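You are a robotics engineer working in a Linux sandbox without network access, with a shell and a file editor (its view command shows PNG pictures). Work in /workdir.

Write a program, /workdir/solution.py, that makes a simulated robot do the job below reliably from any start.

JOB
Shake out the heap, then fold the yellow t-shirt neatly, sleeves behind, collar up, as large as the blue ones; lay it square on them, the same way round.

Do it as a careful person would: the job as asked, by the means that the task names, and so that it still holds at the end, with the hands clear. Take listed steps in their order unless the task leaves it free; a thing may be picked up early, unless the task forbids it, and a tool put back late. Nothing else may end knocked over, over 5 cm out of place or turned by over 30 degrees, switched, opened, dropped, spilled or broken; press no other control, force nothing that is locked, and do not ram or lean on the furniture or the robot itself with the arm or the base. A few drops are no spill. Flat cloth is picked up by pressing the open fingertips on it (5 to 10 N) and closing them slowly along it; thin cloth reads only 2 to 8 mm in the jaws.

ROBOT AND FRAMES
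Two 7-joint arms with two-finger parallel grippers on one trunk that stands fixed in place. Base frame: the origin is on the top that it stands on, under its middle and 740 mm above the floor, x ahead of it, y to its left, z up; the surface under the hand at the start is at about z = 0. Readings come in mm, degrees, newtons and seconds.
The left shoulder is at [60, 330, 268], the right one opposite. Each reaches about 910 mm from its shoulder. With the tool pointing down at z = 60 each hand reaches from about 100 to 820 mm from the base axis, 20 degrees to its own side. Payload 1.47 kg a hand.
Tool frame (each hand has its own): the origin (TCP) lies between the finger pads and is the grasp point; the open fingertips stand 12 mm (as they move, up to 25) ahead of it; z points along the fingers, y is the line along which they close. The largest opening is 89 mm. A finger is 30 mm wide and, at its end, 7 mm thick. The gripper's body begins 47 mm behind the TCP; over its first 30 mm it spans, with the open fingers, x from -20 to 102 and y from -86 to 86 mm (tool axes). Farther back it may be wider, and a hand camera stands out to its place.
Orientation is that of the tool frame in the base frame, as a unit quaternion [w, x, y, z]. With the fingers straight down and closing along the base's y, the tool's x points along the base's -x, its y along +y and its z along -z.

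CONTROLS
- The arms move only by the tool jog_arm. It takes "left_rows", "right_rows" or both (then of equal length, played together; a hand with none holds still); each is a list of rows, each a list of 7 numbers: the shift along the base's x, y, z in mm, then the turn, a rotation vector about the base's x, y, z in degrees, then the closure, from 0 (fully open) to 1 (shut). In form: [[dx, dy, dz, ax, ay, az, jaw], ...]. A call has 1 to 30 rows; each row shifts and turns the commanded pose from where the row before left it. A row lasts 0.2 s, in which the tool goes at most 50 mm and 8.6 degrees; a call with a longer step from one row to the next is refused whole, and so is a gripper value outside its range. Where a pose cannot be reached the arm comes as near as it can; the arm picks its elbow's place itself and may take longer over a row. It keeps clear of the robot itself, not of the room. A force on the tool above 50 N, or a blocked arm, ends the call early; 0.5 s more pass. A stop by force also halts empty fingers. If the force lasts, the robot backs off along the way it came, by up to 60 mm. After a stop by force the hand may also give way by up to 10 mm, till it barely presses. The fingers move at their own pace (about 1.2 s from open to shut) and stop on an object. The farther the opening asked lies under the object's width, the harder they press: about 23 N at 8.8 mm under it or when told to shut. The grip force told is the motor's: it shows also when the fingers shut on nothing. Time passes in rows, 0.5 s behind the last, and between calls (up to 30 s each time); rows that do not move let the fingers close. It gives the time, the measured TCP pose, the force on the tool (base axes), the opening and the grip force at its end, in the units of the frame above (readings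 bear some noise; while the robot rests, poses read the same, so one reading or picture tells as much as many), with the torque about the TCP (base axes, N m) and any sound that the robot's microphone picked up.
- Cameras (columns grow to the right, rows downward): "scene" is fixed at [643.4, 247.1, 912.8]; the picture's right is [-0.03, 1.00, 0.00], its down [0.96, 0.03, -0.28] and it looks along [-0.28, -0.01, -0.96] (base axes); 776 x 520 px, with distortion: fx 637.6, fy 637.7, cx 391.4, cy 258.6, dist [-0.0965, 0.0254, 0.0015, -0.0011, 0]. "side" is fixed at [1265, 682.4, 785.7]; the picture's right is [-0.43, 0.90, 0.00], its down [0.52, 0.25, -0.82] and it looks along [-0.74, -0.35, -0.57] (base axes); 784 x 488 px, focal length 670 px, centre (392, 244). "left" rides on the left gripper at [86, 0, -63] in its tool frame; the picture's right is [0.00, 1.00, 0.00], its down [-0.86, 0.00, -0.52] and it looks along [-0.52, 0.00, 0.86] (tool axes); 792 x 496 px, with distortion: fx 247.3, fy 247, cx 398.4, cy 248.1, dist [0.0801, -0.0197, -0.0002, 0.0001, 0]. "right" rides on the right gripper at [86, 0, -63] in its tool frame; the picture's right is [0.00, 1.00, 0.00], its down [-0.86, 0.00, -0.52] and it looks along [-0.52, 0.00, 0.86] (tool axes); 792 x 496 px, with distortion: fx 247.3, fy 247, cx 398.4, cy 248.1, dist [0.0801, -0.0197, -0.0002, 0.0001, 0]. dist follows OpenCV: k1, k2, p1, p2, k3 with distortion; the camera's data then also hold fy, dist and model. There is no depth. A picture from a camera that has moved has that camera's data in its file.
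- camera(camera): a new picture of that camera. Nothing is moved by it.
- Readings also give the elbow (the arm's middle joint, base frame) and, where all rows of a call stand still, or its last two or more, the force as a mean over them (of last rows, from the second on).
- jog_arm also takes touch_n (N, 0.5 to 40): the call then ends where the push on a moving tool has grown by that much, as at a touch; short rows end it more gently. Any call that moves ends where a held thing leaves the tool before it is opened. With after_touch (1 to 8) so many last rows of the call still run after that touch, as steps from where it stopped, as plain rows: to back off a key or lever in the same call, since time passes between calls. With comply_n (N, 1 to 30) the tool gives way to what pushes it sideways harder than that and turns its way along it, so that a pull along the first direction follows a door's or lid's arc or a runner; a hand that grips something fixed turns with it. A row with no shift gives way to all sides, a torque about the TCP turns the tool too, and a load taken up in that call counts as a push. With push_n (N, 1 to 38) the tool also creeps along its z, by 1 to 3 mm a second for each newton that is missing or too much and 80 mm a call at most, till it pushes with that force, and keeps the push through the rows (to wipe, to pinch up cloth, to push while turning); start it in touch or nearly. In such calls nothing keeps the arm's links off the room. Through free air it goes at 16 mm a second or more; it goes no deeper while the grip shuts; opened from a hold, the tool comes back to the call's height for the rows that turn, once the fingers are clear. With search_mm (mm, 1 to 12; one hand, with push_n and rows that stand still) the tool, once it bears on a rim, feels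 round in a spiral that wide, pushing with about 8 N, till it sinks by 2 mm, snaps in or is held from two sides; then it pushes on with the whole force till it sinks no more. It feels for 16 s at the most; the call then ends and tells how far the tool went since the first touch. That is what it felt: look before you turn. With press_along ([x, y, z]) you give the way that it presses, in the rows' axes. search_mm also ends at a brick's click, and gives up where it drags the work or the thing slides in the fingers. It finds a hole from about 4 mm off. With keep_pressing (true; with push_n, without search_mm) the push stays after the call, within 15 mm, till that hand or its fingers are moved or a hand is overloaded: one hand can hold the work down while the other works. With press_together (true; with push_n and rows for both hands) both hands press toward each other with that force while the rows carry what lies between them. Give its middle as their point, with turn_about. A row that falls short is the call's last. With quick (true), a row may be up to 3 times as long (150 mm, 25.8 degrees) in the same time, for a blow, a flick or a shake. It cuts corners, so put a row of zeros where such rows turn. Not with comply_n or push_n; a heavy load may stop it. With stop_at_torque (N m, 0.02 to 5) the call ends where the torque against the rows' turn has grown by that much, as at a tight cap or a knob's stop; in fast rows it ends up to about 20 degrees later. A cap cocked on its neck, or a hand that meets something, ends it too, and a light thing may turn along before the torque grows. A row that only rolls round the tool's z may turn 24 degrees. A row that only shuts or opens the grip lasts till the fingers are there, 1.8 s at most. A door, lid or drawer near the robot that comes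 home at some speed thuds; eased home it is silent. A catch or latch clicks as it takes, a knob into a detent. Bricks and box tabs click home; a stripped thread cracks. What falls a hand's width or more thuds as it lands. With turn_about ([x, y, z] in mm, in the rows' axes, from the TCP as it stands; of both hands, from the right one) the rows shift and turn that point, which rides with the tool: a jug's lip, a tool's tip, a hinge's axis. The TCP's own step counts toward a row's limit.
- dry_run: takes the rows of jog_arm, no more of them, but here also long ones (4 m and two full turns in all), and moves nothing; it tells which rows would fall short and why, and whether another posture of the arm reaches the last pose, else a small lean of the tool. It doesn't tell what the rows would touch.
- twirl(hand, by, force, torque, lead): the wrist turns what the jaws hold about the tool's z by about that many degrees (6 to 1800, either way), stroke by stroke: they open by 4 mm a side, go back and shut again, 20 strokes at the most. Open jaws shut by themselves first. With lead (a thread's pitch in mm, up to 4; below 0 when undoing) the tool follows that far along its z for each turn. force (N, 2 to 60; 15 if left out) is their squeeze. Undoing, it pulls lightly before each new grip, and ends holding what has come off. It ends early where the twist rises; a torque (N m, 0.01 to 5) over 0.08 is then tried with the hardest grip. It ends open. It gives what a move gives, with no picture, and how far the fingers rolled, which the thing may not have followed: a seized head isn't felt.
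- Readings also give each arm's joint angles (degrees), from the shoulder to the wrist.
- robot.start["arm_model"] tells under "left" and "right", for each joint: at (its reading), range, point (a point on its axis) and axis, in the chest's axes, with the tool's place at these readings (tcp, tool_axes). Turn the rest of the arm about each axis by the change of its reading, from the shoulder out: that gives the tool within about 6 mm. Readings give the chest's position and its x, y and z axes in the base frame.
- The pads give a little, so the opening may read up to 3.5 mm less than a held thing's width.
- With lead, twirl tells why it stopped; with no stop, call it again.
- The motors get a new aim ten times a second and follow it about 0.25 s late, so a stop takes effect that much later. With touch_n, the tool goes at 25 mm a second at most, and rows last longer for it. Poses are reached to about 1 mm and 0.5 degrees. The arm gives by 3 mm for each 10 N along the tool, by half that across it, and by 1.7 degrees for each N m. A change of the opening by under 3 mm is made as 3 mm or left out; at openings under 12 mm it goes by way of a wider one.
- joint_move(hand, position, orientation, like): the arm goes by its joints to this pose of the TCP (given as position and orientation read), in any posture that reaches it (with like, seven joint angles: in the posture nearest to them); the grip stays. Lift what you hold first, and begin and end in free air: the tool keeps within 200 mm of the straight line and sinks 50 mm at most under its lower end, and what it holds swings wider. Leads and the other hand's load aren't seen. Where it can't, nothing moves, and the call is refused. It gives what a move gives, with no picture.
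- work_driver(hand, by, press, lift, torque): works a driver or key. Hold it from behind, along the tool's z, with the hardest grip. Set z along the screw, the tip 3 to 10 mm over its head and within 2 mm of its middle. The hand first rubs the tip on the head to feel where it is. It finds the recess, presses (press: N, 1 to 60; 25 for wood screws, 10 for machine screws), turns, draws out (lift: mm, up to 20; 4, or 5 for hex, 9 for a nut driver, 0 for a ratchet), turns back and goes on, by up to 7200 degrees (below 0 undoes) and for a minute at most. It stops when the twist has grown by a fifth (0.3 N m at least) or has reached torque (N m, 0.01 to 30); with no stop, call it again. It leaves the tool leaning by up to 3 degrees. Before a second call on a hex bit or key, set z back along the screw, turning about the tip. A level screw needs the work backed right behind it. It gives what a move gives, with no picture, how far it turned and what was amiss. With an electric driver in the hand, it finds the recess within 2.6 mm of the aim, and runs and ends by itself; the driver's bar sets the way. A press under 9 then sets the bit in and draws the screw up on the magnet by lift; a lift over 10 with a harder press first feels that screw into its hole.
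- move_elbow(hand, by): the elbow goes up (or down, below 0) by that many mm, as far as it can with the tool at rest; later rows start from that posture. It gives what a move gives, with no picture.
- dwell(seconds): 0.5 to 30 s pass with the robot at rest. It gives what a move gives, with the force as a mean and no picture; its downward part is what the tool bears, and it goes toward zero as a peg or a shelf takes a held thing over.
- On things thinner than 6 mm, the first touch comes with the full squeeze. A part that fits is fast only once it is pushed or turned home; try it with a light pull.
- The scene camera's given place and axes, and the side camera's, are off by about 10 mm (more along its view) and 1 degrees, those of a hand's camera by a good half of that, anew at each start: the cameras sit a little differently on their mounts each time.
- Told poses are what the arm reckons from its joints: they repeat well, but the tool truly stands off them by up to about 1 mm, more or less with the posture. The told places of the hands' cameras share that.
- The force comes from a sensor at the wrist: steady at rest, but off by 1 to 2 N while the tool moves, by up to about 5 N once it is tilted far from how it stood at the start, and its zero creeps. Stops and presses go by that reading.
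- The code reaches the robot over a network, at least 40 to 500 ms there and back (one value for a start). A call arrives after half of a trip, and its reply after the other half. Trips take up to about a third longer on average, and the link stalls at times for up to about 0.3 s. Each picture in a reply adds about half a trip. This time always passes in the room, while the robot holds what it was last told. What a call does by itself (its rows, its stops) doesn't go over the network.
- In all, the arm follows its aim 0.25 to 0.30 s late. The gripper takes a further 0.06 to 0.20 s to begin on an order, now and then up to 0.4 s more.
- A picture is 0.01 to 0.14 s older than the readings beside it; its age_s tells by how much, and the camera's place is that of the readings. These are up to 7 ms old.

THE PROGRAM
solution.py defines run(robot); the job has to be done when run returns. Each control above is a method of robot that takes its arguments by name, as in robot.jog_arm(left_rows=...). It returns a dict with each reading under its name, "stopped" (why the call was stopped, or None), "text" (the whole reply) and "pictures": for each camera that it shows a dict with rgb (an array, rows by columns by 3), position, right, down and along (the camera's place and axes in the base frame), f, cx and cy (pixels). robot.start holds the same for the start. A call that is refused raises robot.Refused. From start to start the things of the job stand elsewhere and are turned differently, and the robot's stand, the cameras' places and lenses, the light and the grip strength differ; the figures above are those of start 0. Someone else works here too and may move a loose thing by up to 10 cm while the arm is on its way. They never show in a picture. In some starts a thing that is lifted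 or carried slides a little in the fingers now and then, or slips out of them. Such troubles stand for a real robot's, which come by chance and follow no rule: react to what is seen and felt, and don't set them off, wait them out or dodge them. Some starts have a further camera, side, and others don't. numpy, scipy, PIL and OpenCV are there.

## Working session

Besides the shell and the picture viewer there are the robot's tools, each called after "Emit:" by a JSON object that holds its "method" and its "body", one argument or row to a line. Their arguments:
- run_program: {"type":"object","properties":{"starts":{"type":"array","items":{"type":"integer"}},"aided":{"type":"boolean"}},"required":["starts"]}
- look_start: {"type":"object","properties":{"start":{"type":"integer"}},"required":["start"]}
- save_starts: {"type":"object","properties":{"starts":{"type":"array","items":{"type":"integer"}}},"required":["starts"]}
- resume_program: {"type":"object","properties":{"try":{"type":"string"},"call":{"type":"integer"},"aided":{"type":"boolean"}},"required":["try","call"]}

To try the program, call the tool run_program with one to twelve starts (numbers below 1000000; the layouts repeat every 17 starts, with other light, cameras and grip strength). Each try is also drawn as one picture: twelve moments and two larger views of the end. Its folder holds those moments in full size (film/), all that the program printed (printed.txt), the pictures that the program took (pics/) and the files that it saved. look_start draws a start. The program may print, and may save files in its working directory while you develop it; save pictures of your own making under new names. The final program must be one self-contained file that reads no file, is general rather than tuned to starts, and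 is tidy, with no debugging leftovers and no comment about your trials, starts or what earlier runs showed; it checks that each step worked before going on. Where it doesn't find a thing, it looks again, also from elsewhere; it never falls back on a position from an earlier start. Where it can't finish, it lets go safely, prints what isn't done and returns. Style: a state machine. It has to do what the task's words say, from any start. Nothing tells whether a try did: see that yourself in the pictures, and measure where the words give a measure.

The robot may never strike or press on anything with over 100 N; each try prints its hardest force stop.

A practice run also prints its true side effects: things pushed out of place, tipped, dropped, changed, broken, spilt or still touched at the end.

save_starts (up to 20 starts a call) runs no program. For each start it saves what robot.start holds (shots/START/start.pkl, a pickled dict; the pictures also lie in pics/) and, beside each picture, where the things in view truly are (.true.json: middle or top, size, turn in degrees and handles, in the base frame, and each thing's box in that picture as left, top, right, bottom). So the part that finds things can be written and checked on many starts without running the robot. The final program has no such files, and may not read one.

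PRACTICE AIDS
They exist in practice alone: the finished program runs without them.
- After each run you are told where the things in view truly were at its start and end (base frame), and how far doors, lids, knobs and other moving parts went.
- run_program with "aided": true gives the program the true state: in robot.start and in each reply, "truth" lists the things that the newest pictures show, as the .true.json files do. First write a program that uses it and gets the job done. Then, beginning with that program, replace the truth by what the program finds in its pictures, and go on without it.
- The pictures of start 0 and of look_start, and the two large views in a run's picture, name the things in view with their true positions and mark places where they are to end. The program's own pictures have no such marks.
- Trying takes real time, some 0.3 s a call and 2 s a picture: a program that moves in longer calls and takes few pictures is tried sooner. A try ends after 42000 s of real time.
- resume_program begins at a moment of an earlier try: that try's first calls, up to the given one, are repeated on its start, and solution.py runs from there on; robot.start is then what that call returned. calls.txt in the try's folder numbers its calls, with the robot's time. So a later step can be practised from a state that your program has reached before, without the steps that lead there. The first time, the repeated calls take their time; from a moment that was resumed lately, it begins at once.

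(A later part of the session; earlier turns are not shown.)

```bash
cd /workdir; export OPENBLAS_NUM_THREADS=1; ( FLAT=1 B1=1 ELL=10 MOST=6 PYTHONUNBUFFERED=1 timeout 230 dev/mk.sh 9 & FLAT=1 B1=1 ELL=10 MOST=6 PYTHONUNBUFFERED=1 timeout 230 dev/mk.sh 3; wait ); pkill -f dev/mock.py; for s in 9 3; do echo "== $s"; grep -a -E "^(shaking|folding|bringing|done|Not|Trace|[A-Za-z]*Error)|PACKET|^  [a-z]" /tmp/mock_$s.txt | cut -c1-210; done
```

```text
== 9
Traceback (most recent call last):
AttributeError: 'Hold' object has no attribute 'hold'
== 3
Traceback (most recent call last):
AttributeError: 'Hold' object has no attribute 'hold'
```

```bash
cd /workdir; tail -n 14 /tmp/mock_9.txt | cut -c1-170; grep -n "def flat_start" -A10 dev/mock.py | cut -c1-200; grep -n "shaker.used\|\.used" dev/b1.py dev/hooks.py dev/mock.py | cut -c1-240
```

```text
  File "/tmp/all_src.py", line 2535, in step
    return getattr(self, state.name.lower())()
           ~~~~~~~~~~~~~~~~~~~~~~~~~~~~~~~~~^^
  File "/tmp/all_src.py", line 2606, in inspect
    self.spread = spread = Spread(self.outline, self.shaker.slack())
                                                ~~~~~~~~~~~~~~~~~^^
  File "/tmp/all_src.py", line 2369, in slack
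    return min(1.05 + 0.11 * len(list(by_hem)), 1.8)
                                 ~~~~^^^^^^^^
  File "/tmp/all_src.py", line 2368, in <lambda>
    by_hem = itertools.takewhile(lambda used: used[0].hold in (HOLDS["HH"], SWAP), reversed(self.used))
                                              ^^^^^^^^^^^^
AttributeError: 'Hold' object has no attribute 'hold'
=== END 9 extent [ 390.8 -272.3] [939.2 265.6] sim 49 s, real 70 s
84:def flat_start(m):
85-    import hooks
86-    fp=Job.find_pile
87-    def find_pile(s):
88-        r=fp(s); s.spread=None; s.folds={}; s.plan_ahead(); f=s.spots.home; f=Frame(f.origin+m.rng.normal(size=3)*10,f.angle+m.rng.normal()*3); c=m.c
89-        p=f.at(c.uv*[-1,1]); c.set(p+UP*(c.th*(1-.55*c.side)+m.room.ground(p))[:,None]); c.settle(); s.expected=f.at(pattern()); s.shaker.used=[(HOLDS['HH'],1e5)]; s.eyes.face=lambda *f:1; Job.find
90-    Job.find_pile=find_pile
91-if __name__=='__main__':
92-    import hooks
93-    for a in sys.argv[1:]:
94-        i,seed=(list(map(int,a.split(':')))+[0])[:2]; d=f'/tmp/mock/{i}'; os.system(f'rm -rf {d}; mkdir -p {d}'); os.chdir(d); print('=== MOCK',a); t=time.time()
dev/mock.py:89:        p=f.at(c.uv*[-1,1]); c.set(p+UP*(c.th*(1-.55*c.side)+m.room.ground(p))[:,None]); c.settle(); s.expected=f.at(pattern()); s.shaker.used=[(HOLDS['HH'],1e5)]; s.eyes.face=lambda *f:1; Job.find_pile=fp; return r
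```

```bash
cd /workdir; export OPENBLAS_NUM_THREADS=1; sed -i "s/s.shaker.used=\[(HOLDS\['HH'\],1e5)\]/s.shaker.used=[(Laying(s.room,HOLDS['HH'],f,1,1),1e5)]/" dev/mock.py; ( FLAT=1 B1=1 ELL=10 MOST=6 PYTHONUNBUFFERED=1 timeout 220 dev/mk.sh 9 & FLAT=1 B1=1 ELL=10 MOST=6 PYTHONUNBUFFERED=1 timeout 220 dev/mk.sh 3; wait ); for s in 9 3; do echo "== $s"; grep -a -E "^(shaking|folding|bringing|done|Not|Trace|[A-Za-z]*Error)|PACKET|^  [a-z]" /tmp/mock_$s.txt | cut -c1-230; done; ps aux | grep -c "[d]ev/mock.py"
```

```text
== 9
folding a side in
folding a side in
folding the shirt in half
  PACKET at [776.1  84. ] turn -41.6 size [210.2 245.6] want [220.9 250.3] misfit 826 {'size': 0.48, 'sticking out': 1.04, 'corners': 0.89, 'creases': 0.0, 'collar': 0.3} own [ 569.5 -161.7] 21.2 pile [-159.4  117.6] 62.9 clock 10
bringing the folded shirt onto the pile
  PACKET at [-25.5 -40.3] turn 13.8 size [228.9 221.1] want [220.9 250.3] misfit 53 {'size': 1.33, 'sticking out': 0.55, 'corners': 0.88, 'creases': 0.0, 'collar': 0.41} own [-201.9   92.9] 76.8 pile [-160.9  117.2] 62.9 clock 128
bringing the folded shirt onto the pile
  PACKET at [-18.1 -36.9] turn -2.0 size [248.7 238.7] want [220.9 250.3] misfit 38 {'size': 1.26, 'sticking out': 0.93, 'corners': 1.5, 'creases': 0.0, 'collar': 0.25} own [-193.2   92.4] 61.1 pile [-160.3  117.1] 63.0 clock 151
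bringing the folded shirt onto the pile
  PACKET at [-17.  -24.7] turn -11.9 size [239.9 256.7] want [220.9 250.3] misfit 50 {'size': 0.87, 'sticking out': 1.51, 'corners': 1.76, 'creases': 0.0, 'collar': 0.25} own [-186.7  103. ] 51.1 pile [-160.3  117.2] 63.0 clock 17
bringing the folded shirt onto the pile
Not done: the yellow shirt does not lie folded on the pile. Stopped while bringing the folded shirt onto the pile: most.
== 3
shaking the shirt out
shaking the shirt out
shaking the shirt out
0
```

```bash
cd /workdir; cut -c1-250 /tmp/mock_3.txt | head -30
```

```text
=== MOCK 3
room -46.0 525 552
finding the pile of blue shirts
   MOCK clearance -7 jm {'left': (-7, 13, -7, [388.0, -55.0, 276.0]), 'right': (172, 26, 172, [356.0, -495.0, 351.0])}
  NECK top 127 contrast 0.120
  NECK top 116 contrast 0.018
  NECK top 127 contrast 0.002
  NECK top 116 contrast 0.021
  REHEARSE [545, 31] 216 folding -10.3 22s
  PILE [-268.4  229.6    0. ] 45.7 [224.5 254.6] 
seeing how the yellow shirt lies
  SEE 1 area 168296 open 1 flat 1 face 1 [ 0.3 -0.   0.4  0.1  0.3] ([581, 23], 218)  clock 45
  REHEARSE FAILED the arms cannot fold the side in where the shirt lies 3s
  TROUBLE NoWay('the arms cannot fold the side in where the shirt lies')
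shaking the shirt out
  HOLD AA sure 0.97  spot [523, 95] 228 side 1 keep 0 lift 1 strain 3.1 cost 18 l[174, -134, 7]>[388, 169, 10] lean 7 r[341, -340, 10]>[611, -32, 13] lean 16 8s
  AIM left [-7.5 -6. ] 1s
  AIM right [ 0. -9.] 1s
  PINCH l w3.5 z3 r w3.5 z3 0s
  STRETCH span 316 1s
seeing how the yellow shirt lies
  SEE 2 area 160828 open 1 flat 1 face 1 [ 0.5 -0.1  0.3  0.4  1. ] ([224, -218], 46)  clock 70
  REHEARSE FAILED the arms cannot bring the folded shirt to the pile from there 66s
  TROUBLE NoWay('the arms cannot bring the folded shirt to the pile from there')
shaking the shirt out
  HOLD swap sure 1.00  spot [396, 10] 240 side 1 keep -1 lift 1 strain 2.4 cost 9 l[127, -106, 4]>[242, 58, 9] lean 6 r[343, -304, 9]>[515, -99, 10] lean 21 18s
  AIM left [-7.5 -9. ] 1s
  AIM right [ 0.  -4.5] 1s
  PINCH l w3.5 z3 r w3.5 z3 0s
  STRETCH span 346 1s
```

```bash
cd /workdir; export OPENBLAS_NUM_THREADS=1; for s in 1006 1007 1008; do echo "== $s"; grep -a -E "REHEARSE|SEE.*flat 1" runs/035_start$s/printed.txt | cut -c1-110 | head -7; done
sed -i 's/^LONGEST = 38000.0 /LONGEST = 5400.0  /' src/i_job.py && python dev/build.py - && sed -i 's/^LONGEST = 5400.0  /LONGEST = 38000.0 /' src/i_job.py; diff solution.py dev/final_clean.txt; python -c "import ast;ast.parse(open('solution.py').read())"
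```

```text
== 1006
  REHEARSE [551, 37] 216 folding -11.8 23s
  SEE 7 area 160520 open 1 flat 1 face 1 [0.7 0.5 1.  0.7 1. ] ([462, 110], 230)  clock 4840
  REHEARSE [462, 110] 229 folding 9.8 10s
== 1007
  REHEARSE [553, 36] 216 folding -10.6 21s
  REHEARSE [277, 184] 276 folding -10.3 48s
  REHEARSE [511, 79] 228 folding 18.2 15s
  SEE 9 area 166804 open 1 flat 1 face 1 [0.7 0.7 1.3 0.4 0.5] ([495, 64], 233)  clock 4758
  REHEARSE [495, 64] 233 folding 30.1 16s
  REHEARSE [235, 184] 288 folding -5.3 18s
== 1008
  REHEARSE [549, 38] 216 folding -8.0 21s
  REHEARSE FAILED the arms cannot bring the folded shirt to the pile from there 77s
  SEE 7 area 166684 open 1 flat 1 face 1 [0.8 0.7 0.8 0.2 0.5] ([527, 34], 220)  clock 4299
  REHEARSE [527, 34] 219 folding 12.7 20s
2874 lines
2481c2481
< LONGEST = 5400.0        # seconds after which the shirt is not taken up again
---
> LONGEST = 38000.0       # seconds after which the shirt is not taken up again
```

Emit:
{"method": "run_program", "body": {
  "starts": [1012,1013,1014,1015,1016,1017]
}}

```text
start 1012: the program ran to its end; ended at 503 s after 254 calls; force stops 0; side effects: none; picture: runs/036_start1012/film.png
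truly, at the start (base frame, mm): yellow t-shirt middle [276.0, -337.0, 35.0], its own corners (two of the hem, then the upper outer ends) [[203.0, -369.0, 2.0], [264.0, -315.0, 1.0], [337.0, -417.0, 1.0], [189.0, -300.0, 3.0]], the middle of its top edge [382.0, -340.0, 2.0], 17% lying open
truly, at the end (base frame, mm): yellow t-shirt middle [378.0, -178.0, 5.0], its own corners (two of the hem, then the upper outer ends) [[547.0, 62.0, 6.0], [665.0, -230.0, 10.0], [327.0, -384.0, 1.0], [175.0, -8.0, 3.0]], the middle of its top edge [170.0, -264.0, 2.0], 93% lying open
finding the pile of blue shirts
seeing how the yellow shirt lies
shaking the shirt out
seeing how the yellow shirt lies
shaking the shirt out
seeing how the yellow shirt lies
shaking the shirt out
seeing how the yellow shirt lies
shaking the shirt out
seeing how the yellow shirt lies
folding a side in
checking the folded sides
folding a side in
checking the folded sides
  a side is folded in too far
shaking the shirt out
seeing how the yellow shirt lies
shaking the shirt out
seeing how the yellow shirt lies
shaking the shirt out
seeing how the yellow shirt lies
shaking the shirt out
seeing how the yellow shirt lies
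shaking the shirt out
seeing how the yellow shirt lies
folding a side in
Not done: the yellow shirt does not lie folded on the pile. Stopped while folding a side in: the time is up.

start 1013: the program ran to its end; ended at 530 s after 206 calls; force stops 0; side effects: none; picture: runs/036_start1013/film.png
truly, at the start (base frame, mm): yellow t-shirt middle [275.0, -181.0, 35.0], its own corners (two of the hem, then the upper outer ends) [[198.0, -204.0, 2.0], [265.0, -157.0, 1.0], [326.0, -266.0, 1.0], [192.0, -134.0, 3.0]], the middle of its top edge [380.0, -195.0, 2.0], 18% lying open
truly, at the end (base frame, mm): yellow t-shirt middle [-182.0, 140.0, 57.0], its own corners (two of the hem, then the upper outer ends) [[-107.0, 218.0, 51.0], [-79.0, 131.0, 54.0], [-189.0, 150.0, 53.0], [-236.0, 141.0, 49.0]], the middle of its top edge [-97.0, 220.0, 53.0], 26% lying open; folded blue t-shirt middle [-172.0, 147.0, 31.0], turned -55.0 degrees; folded blue t-shirt middle [-172.0, 143.0, 10.0], turned -57.0 degrees
finding the pile of blue shirts
seeing how the yellow shirt lies
shaking the shirt out
seeing how the yellow shirt lies
shaking the shirt out
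seeing how the yellow shirt lies
shaking the shirt out
seeing how the yellow shirt lies
shaking the shirt out
seeing how the yellow shirt lies
shaking the shirt out
seeing how the yellow shirt lies
folding a side in
checking the folded sides
folding a side in
checking the folded sides
folding the shirt in half
checking the folded shirt
bringing the folded shirt onto the pile
checking the folded shirt
done

start 1014: the program ran to its end; ended at 498 s after 206 calls; force stops 1, the hardest at 54 N; side effects: none; picture: runs/036_start1014/film.png
truly, at the start (base frame, mm): yellow t-shirt middle [491.0, 388.0, 35.0], its own corners (two of the hem, then the upper outer ends) [[555.0, 339.0, 2.0], [478.0, 366.0, 1.0], [531.0, 480.0, 1.0], [501.0, 293.0, 3.0]], the middle of its top edge [442.0, 482.0, 2.0], 18% lying open; folded blue t-shirt middle [265.0, 83.0, 31.0], turned 17.0 degrees; folded blue t-shirt middle [259.0, 76.0, 10.0], turned 14.0 degrees
truly, at the end (base frame, mm): yellow t-shirt middle [522.0, 394.0, 6.0], its own corners (two of the hem, then the upper outer ends) [[245.0, 273.0, 10.0], [313.0, 584.0, 7.0], [675.0, 541.0, 1.0], [561.0, 197.0, 1.0]], the middle of its top edge [742.0, 366.0, 2.0], 86% lying open; folded blue t-shirt middle [265.0, 83.0, 31.0], turned 17.0 degrees; folded blue t-shirt middle [259.0, 76.0, 10.0], turned 14.0 degrees
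finding the pile of blue shirts
seeing how the yellow shirt lies
shaking the shirt out
seeing how the yellow shirt lies
shaking the shirt out
seeing how the yellow shirt lies
shaking the shirt out
seeing how the yellow shirt lies
shaking the shirt out
seeing how the yellow shirt lies
shaking the shirt out
seeing how the yellow shirt lies
shaking the shirt out
  the left arm was stopped: stopped (right hand): the force on the tool passed its limit at 54 N (the readings are from after the stop); the commanded pose is now the measured one
seeing how the yellow shirt lies
shaking the shirt out
seeing how the yellow shirt lies
  the arms cannot fold the shirt in half where it lies
shaking the shirt out
Not done: the yellow shirt does not lie folded on the pile. Stopped while shaking the shirt out: the time is up.

start 1015: the program ran to its end; ended at 411 s after 165 calls; force stops 0; side effects: child tee is still touched; picture: runs/036_start1015/film.png
truly, at the start (base frame, mm): yellow t-shirt middle [196.0, -155.0, 35.0], its own corners (two of the hem, then the upper outer ends) [[157.0, -225.0, 2.0], [173.0, -145.0, 1.0], [293.0, -182.0, 1.0], [104.0, -178.0, 3.0]], the middle of its top edge [283.0, -93.0, 2.0], 18% lying open; floor fan vanes middle [780.0, -616.0, 250.0], turned to 0.0 degrees (shut 0.0, open 180.0); comb set box middle [357.0, 81.0, 713.0], turned -45.0 degrees
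truly, at the end (base frame, mm): yellow t-shirt middle [210.0, -121.0, 9.0], its own corners (two of the hem, then the upper outer ends) [[287.0, -87.0, 2.0], [325.0, 118.0, 2.0], [428.0, -204.0, 9.0], [119.0, -242.0, 22.0]], the middle of its top edge [158.0, -295.0, 5.0], 57% lying open; comb set box middle [357.0, 81.0, 713.0], turned -45.0 degrees
truly, parts that move: floor fan vanes turns from 0 (shut) to 180 (open) degrees: 0 at the start, 0 to 0 on the way, 0 at the end
finding the pile of blue shirts
seeing how the yellow shirt lies
shaking the shirt out
seeing how the yellow shirt lies
shaking the shirt out
seeing how the yellow shirt lies
shaking the shirt out
seeing how the yellow shirt lies
shaking the shirt out
  there is no place for the idle arm
seeing how the yellow shirt lies
shaking the shirt out
  there is no place for the idle arm
seeing how the yellow shirt lies
shaking the shirt out
seeing how the yellow shirt lies
shaking the shirt out
seeing how the yellow shirt lies
shaking the shirt out
seeing how the yellow shirt lies
shaking the shirt out
seeing how the yellow shirt lies
shaking the shirt out
Not done: the yellow shirt does not lie folded on the pile. Stopped while shaking the shirt out: the time is up.

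start 1016: the program ran to its end; ended at 539 s after 218 calls; force stops 0; side effects: none; picture: runs/036_start1016/film.png
truly, at the start (base frame, mm): yellow t-shirt middle [185.0, -138.0, 35.0], its own corners (two of the hem, then the upper outer ends) [[110.0, -166.0, 2.0], [174.0, -115.0, 1.0], [242.0, -220.0, 1.0], [100.0, -96.0, 3.0]], the middle of its top edge [291.0, -146.0, 2.0], 18% lying open; floor fan vanes middle [780.0, -616.0, 250.0], turned to 0.0 degrees (shut 0.0, open 180.0)
truly, at the end (base frame, mm): yellow t-shirt middle [357.0, -3.0, 13.0], its own corners (two of the hem, then the upper outer ends) [[259.0, -193.0, 15.0], [551.0, -94.0, 14.0], [521.0, 61.0, 1.0], [198.0, -64.0, 1.0]], the middle of its top edge [322.0, 91.0, 2.0], 48% lying open; comb set box middle [357.0, 81.0, 713.0], turned -45.0 degrees
truly, parts that move: floor fan vanes turns from 0 (shut) to 180 (open) degrees: 0 at the start, 0 to 0 on the way, 0 at the end
finding the pile of blue shirts
seeing how the yellow shirt lies
shaking the shirt out
seeing how the yellow shirt lies
shaking the shirt out
seeing how the yellow shirt lies
shaking the shirt out
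seeing how the yellow shirt lies
shaking the shirt out
seeing how the yellow shirt lies
shaking the shirt out
seeing how the yellow shirt lies
shaking the shirt out
seeing how the yellow shirt lies
shaking the shirt out
seeing how the yellow shirt lies
shaking the shirt out
seeing how the yellow shirt lies
shaking the shirt out
Not done: the yellow shirt does not lie folded on the pile. Stopped while shaking the shirt out: the time is up.

start 1017: the program ran to its end; ended at 447 s after 206 calls; force stops 0; side effects: tee pile was pushed out of place; picture: runs/036_start1017/film.png
truly, at the start (base frame, mm): yellow t-shirt middle [164.0, 51.0, 35.0], its own corners (two of the hem, then the upper outer ends) [[198.0, 123.0, 2.0], [187.0, 42.0, 1.0], [65.0, 71.0, 1.0], [254.0, 80.0, 3.0]], the middle of its top edge [82.0, -17.0, 2.0], 18% lying open
truly, at the end (base frame, mm): yellow t-shirt middle [560.0, -425.0, 19.0], its own corners (two of the hem, then the upper outer ends) [[396.0, -655.0, 20.0], [285.0, -372.0, 12.0], [629.0, -204.0, 52.0], [734.0, -536.0, 1.0]], the middle of its top edge [764.0, -339.0, 28.0], 90% lying open; folded blue t-shirt middle [653.0, -276.0, 26.0], turned 91.0 degrees; folded blue t-shirt middle [502.0, -318.0, 10.0], turned 115.0 degrees
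finding the pile of blue shirts
seeing how the yellow shirt lies
shaking the shirt out
seeing how the yellow shirt lies
shaking the shirt out
seeing how the yellow shirt lies
shaking the shirt out
seeing how the yellow shirt lies
shaking the shirt out
seeing how the yellow shirt lies
shaking the shirt out
seeing how the yellow shirt lies
shaking the shirt out
seeing how the yellow shirt lies
shaking the shirt out
seeing how the yellow shirt lies
  the shirt does not lie on the bare table
shaking the shirt out
Not done: the yellow shirt does not lie folded on the pile. Stopped while shaking the shirt out: the time is up.
```

```bash
cd /workdir; export OPENBLAS_NUM_THREADS=1; cp solution.py dev/ran_036.txt; python dev/build.py - ; diff solution.py dev/ran_036.txt; ls runs/036_start1013/pics | grep png | tail -3; python dev/z.py 3 640 $(ls runs/036_start1013/pics/*.png | tail -3)
```

```text
2874 lines
2481c2481
< LONGEST = 38000.0       # seconds after which the shirt is not taken up again
---
> LONGEST = 5400.0        # seconds after which the shirt is not taken up again
234_right.png
235_left.png
236_scene.pngTraceback (most recent call last):
  File "/workdir/dev/z.py", line 11, in <module>
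    mont(items,int(sys.argv[1]),int(sys.argv[2]))
    ~~~~^^^^^^^^^^^^^^^^^^^^^^^^^^^^^^^^^^^^^^^^^
  File "/workdir/dev/pm.py", line 11, in mont
    H=max(len(i) for i in ims); ims=[np.pad(i,((0,H-len(i)),(0,0),(0,0))) for i in ims]
ValueError: max() iterable argument is empty
```

View /tmp/m.jpg

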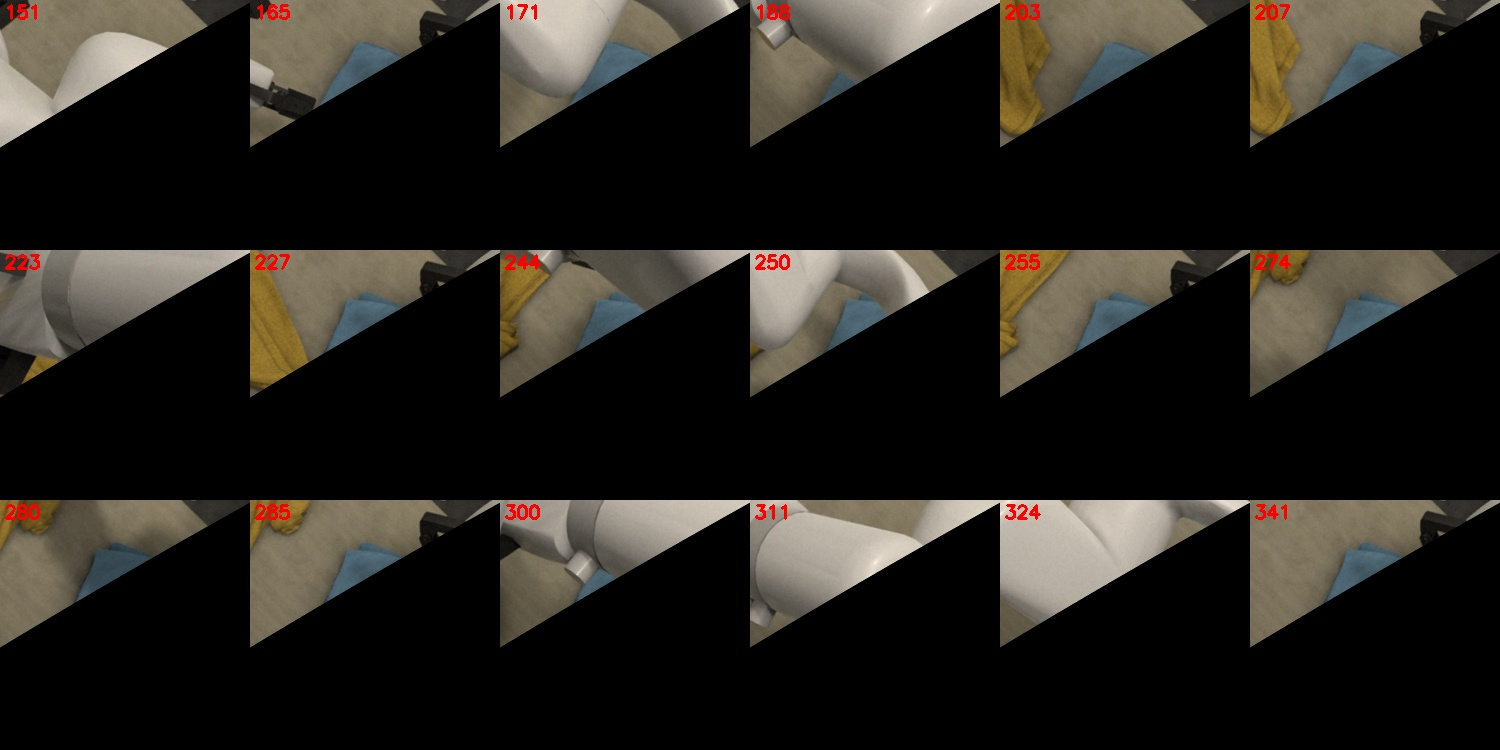

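View /workdir/runs/036_start1017/film.png

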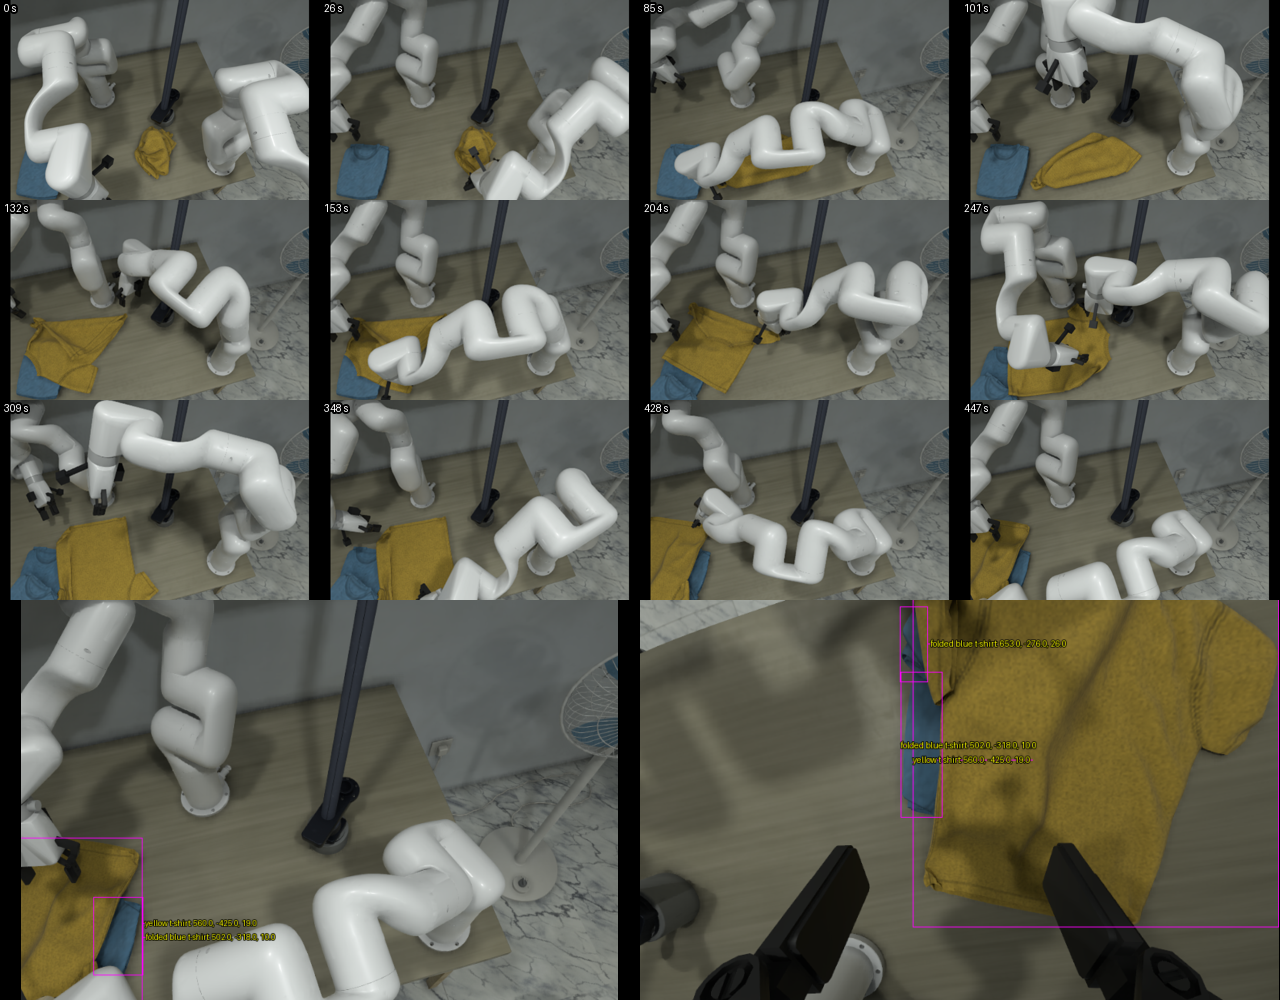

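View /workdir/runs/036_start1015/film.png

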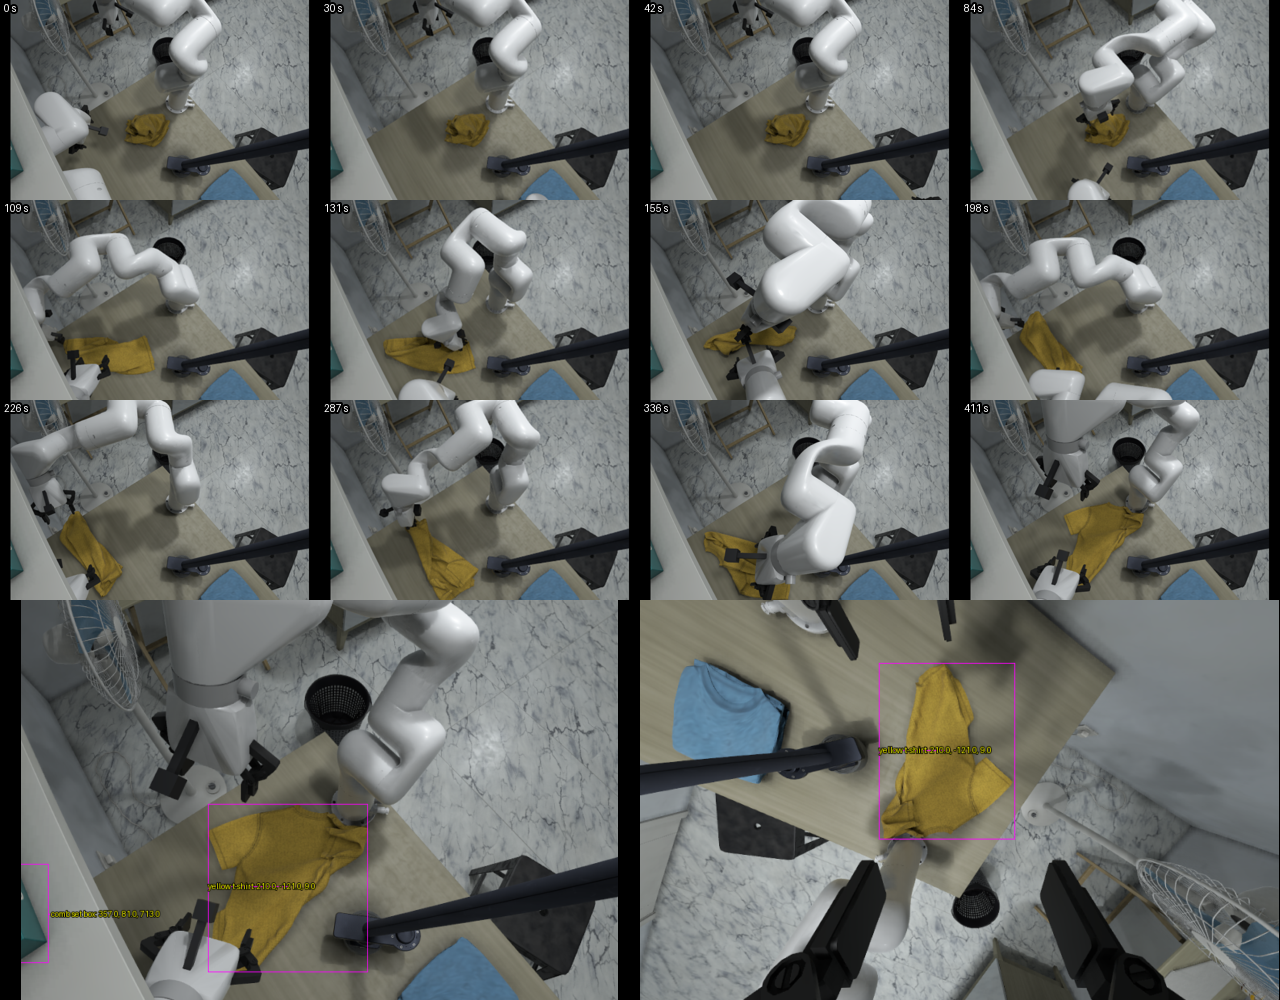

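```bash
cd /workdir; python - <<'EOF'
from PIL import Image
d='runs/036_start1013/pics/'
ims=[Image.open(d+n).convert('RGB') for n in ('234_right.png','235_left.png','236_scene.png')]
o=Image.new('RGB',(1584,1040))
for im,p in zip(ims,((0,0),(792,0),(0,520))): o.paste(im,p)
f=Image.open('runs/036_start1013/film.png').convert('RGB'); o.paste(f.crop((640,600,1280,1000)).resize((792,495)),(792,520))
o.save('/tmp/end1013.jpg',quality=92)
EOF
```

```text
(no output)
```

View /tmp/end1013.jpg

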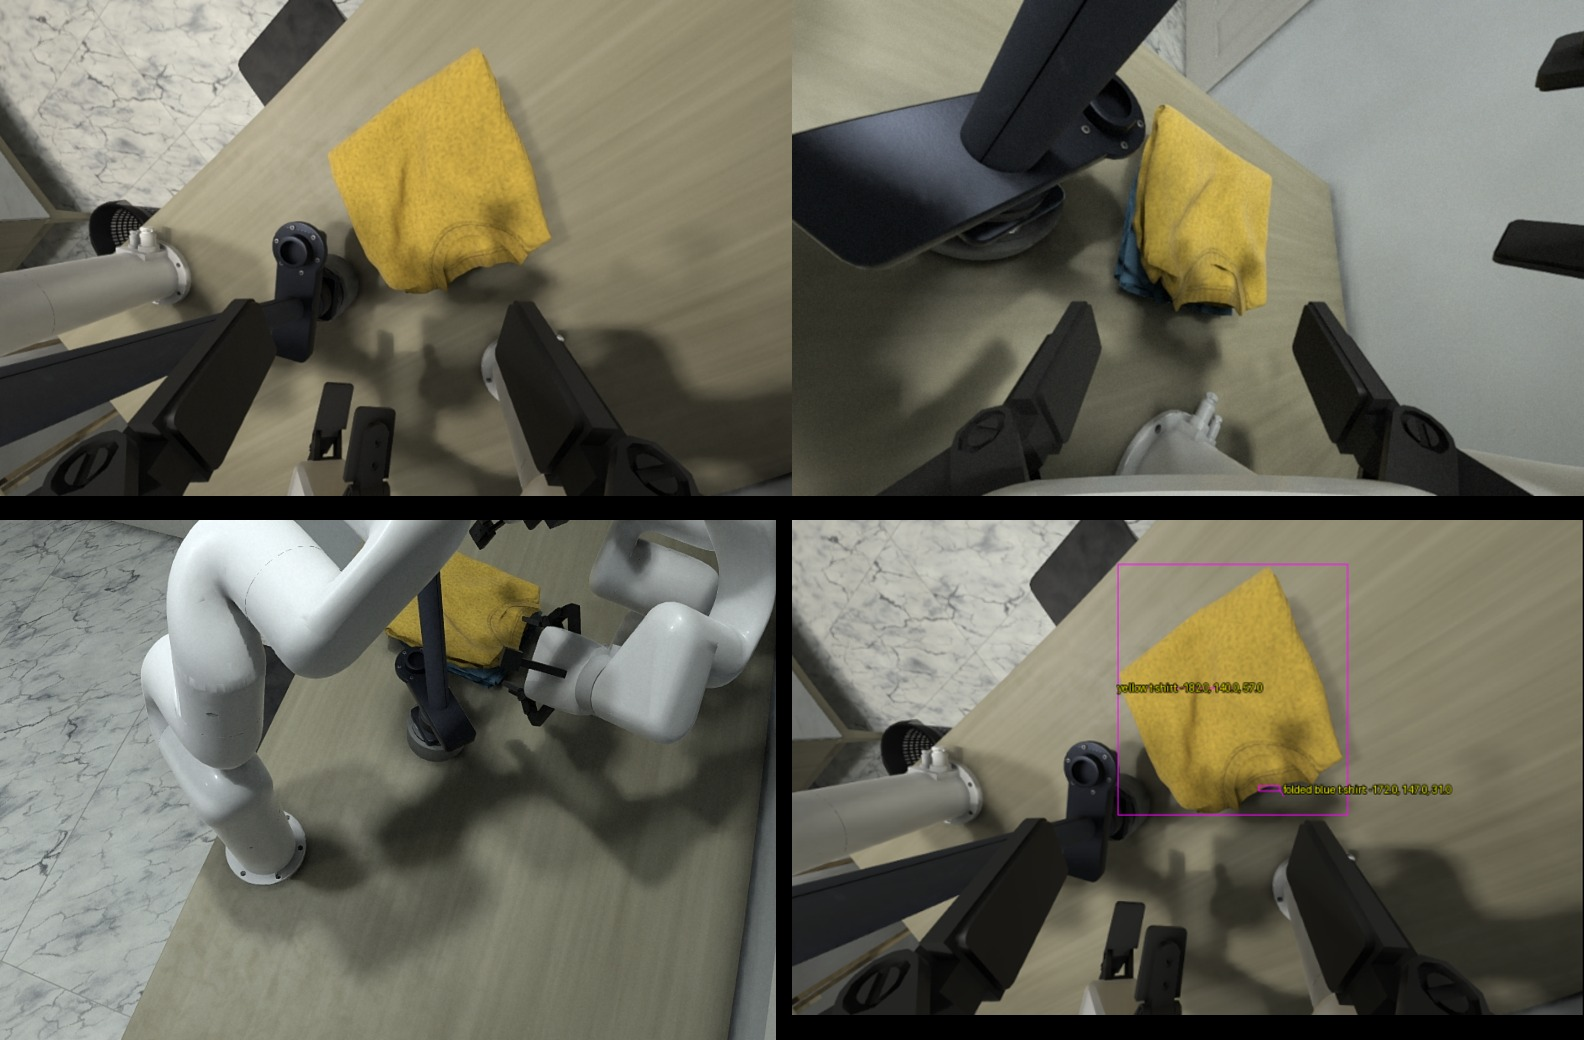

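```bash
cd /workdir; export OPENBLAS_NUM_THREADS=1; python -c "import runpy; g=runpy.run_path('solution.py'); print(callable(g['run']), g['LONGEST'])"; sed '/^WEIGHTS = /,$d' solution.py | grep -n -i -E "[^_.a-z]open\(|pickle|truth|imwrite|\.save\(|np\.load|environ|TODO|debug|trial" ; grep -n "^import\|^from" solution.py | tr '\n' ' '; diff solution.py dev/ran_036.txt | grep -c '^[<>]'
```

```text
True 38000.0
1:import base64 2:import collections 3:import contextlib 4:import functools 5:import itertools 6:import re 7:import time 8:from enum import Enum 10:import cv2 11:import numpy as np 12:from scipy import ndimage as ndi 13:from scipy.optimize import least_squares 14:from scipy.spatial.transform import Rotation 2
```

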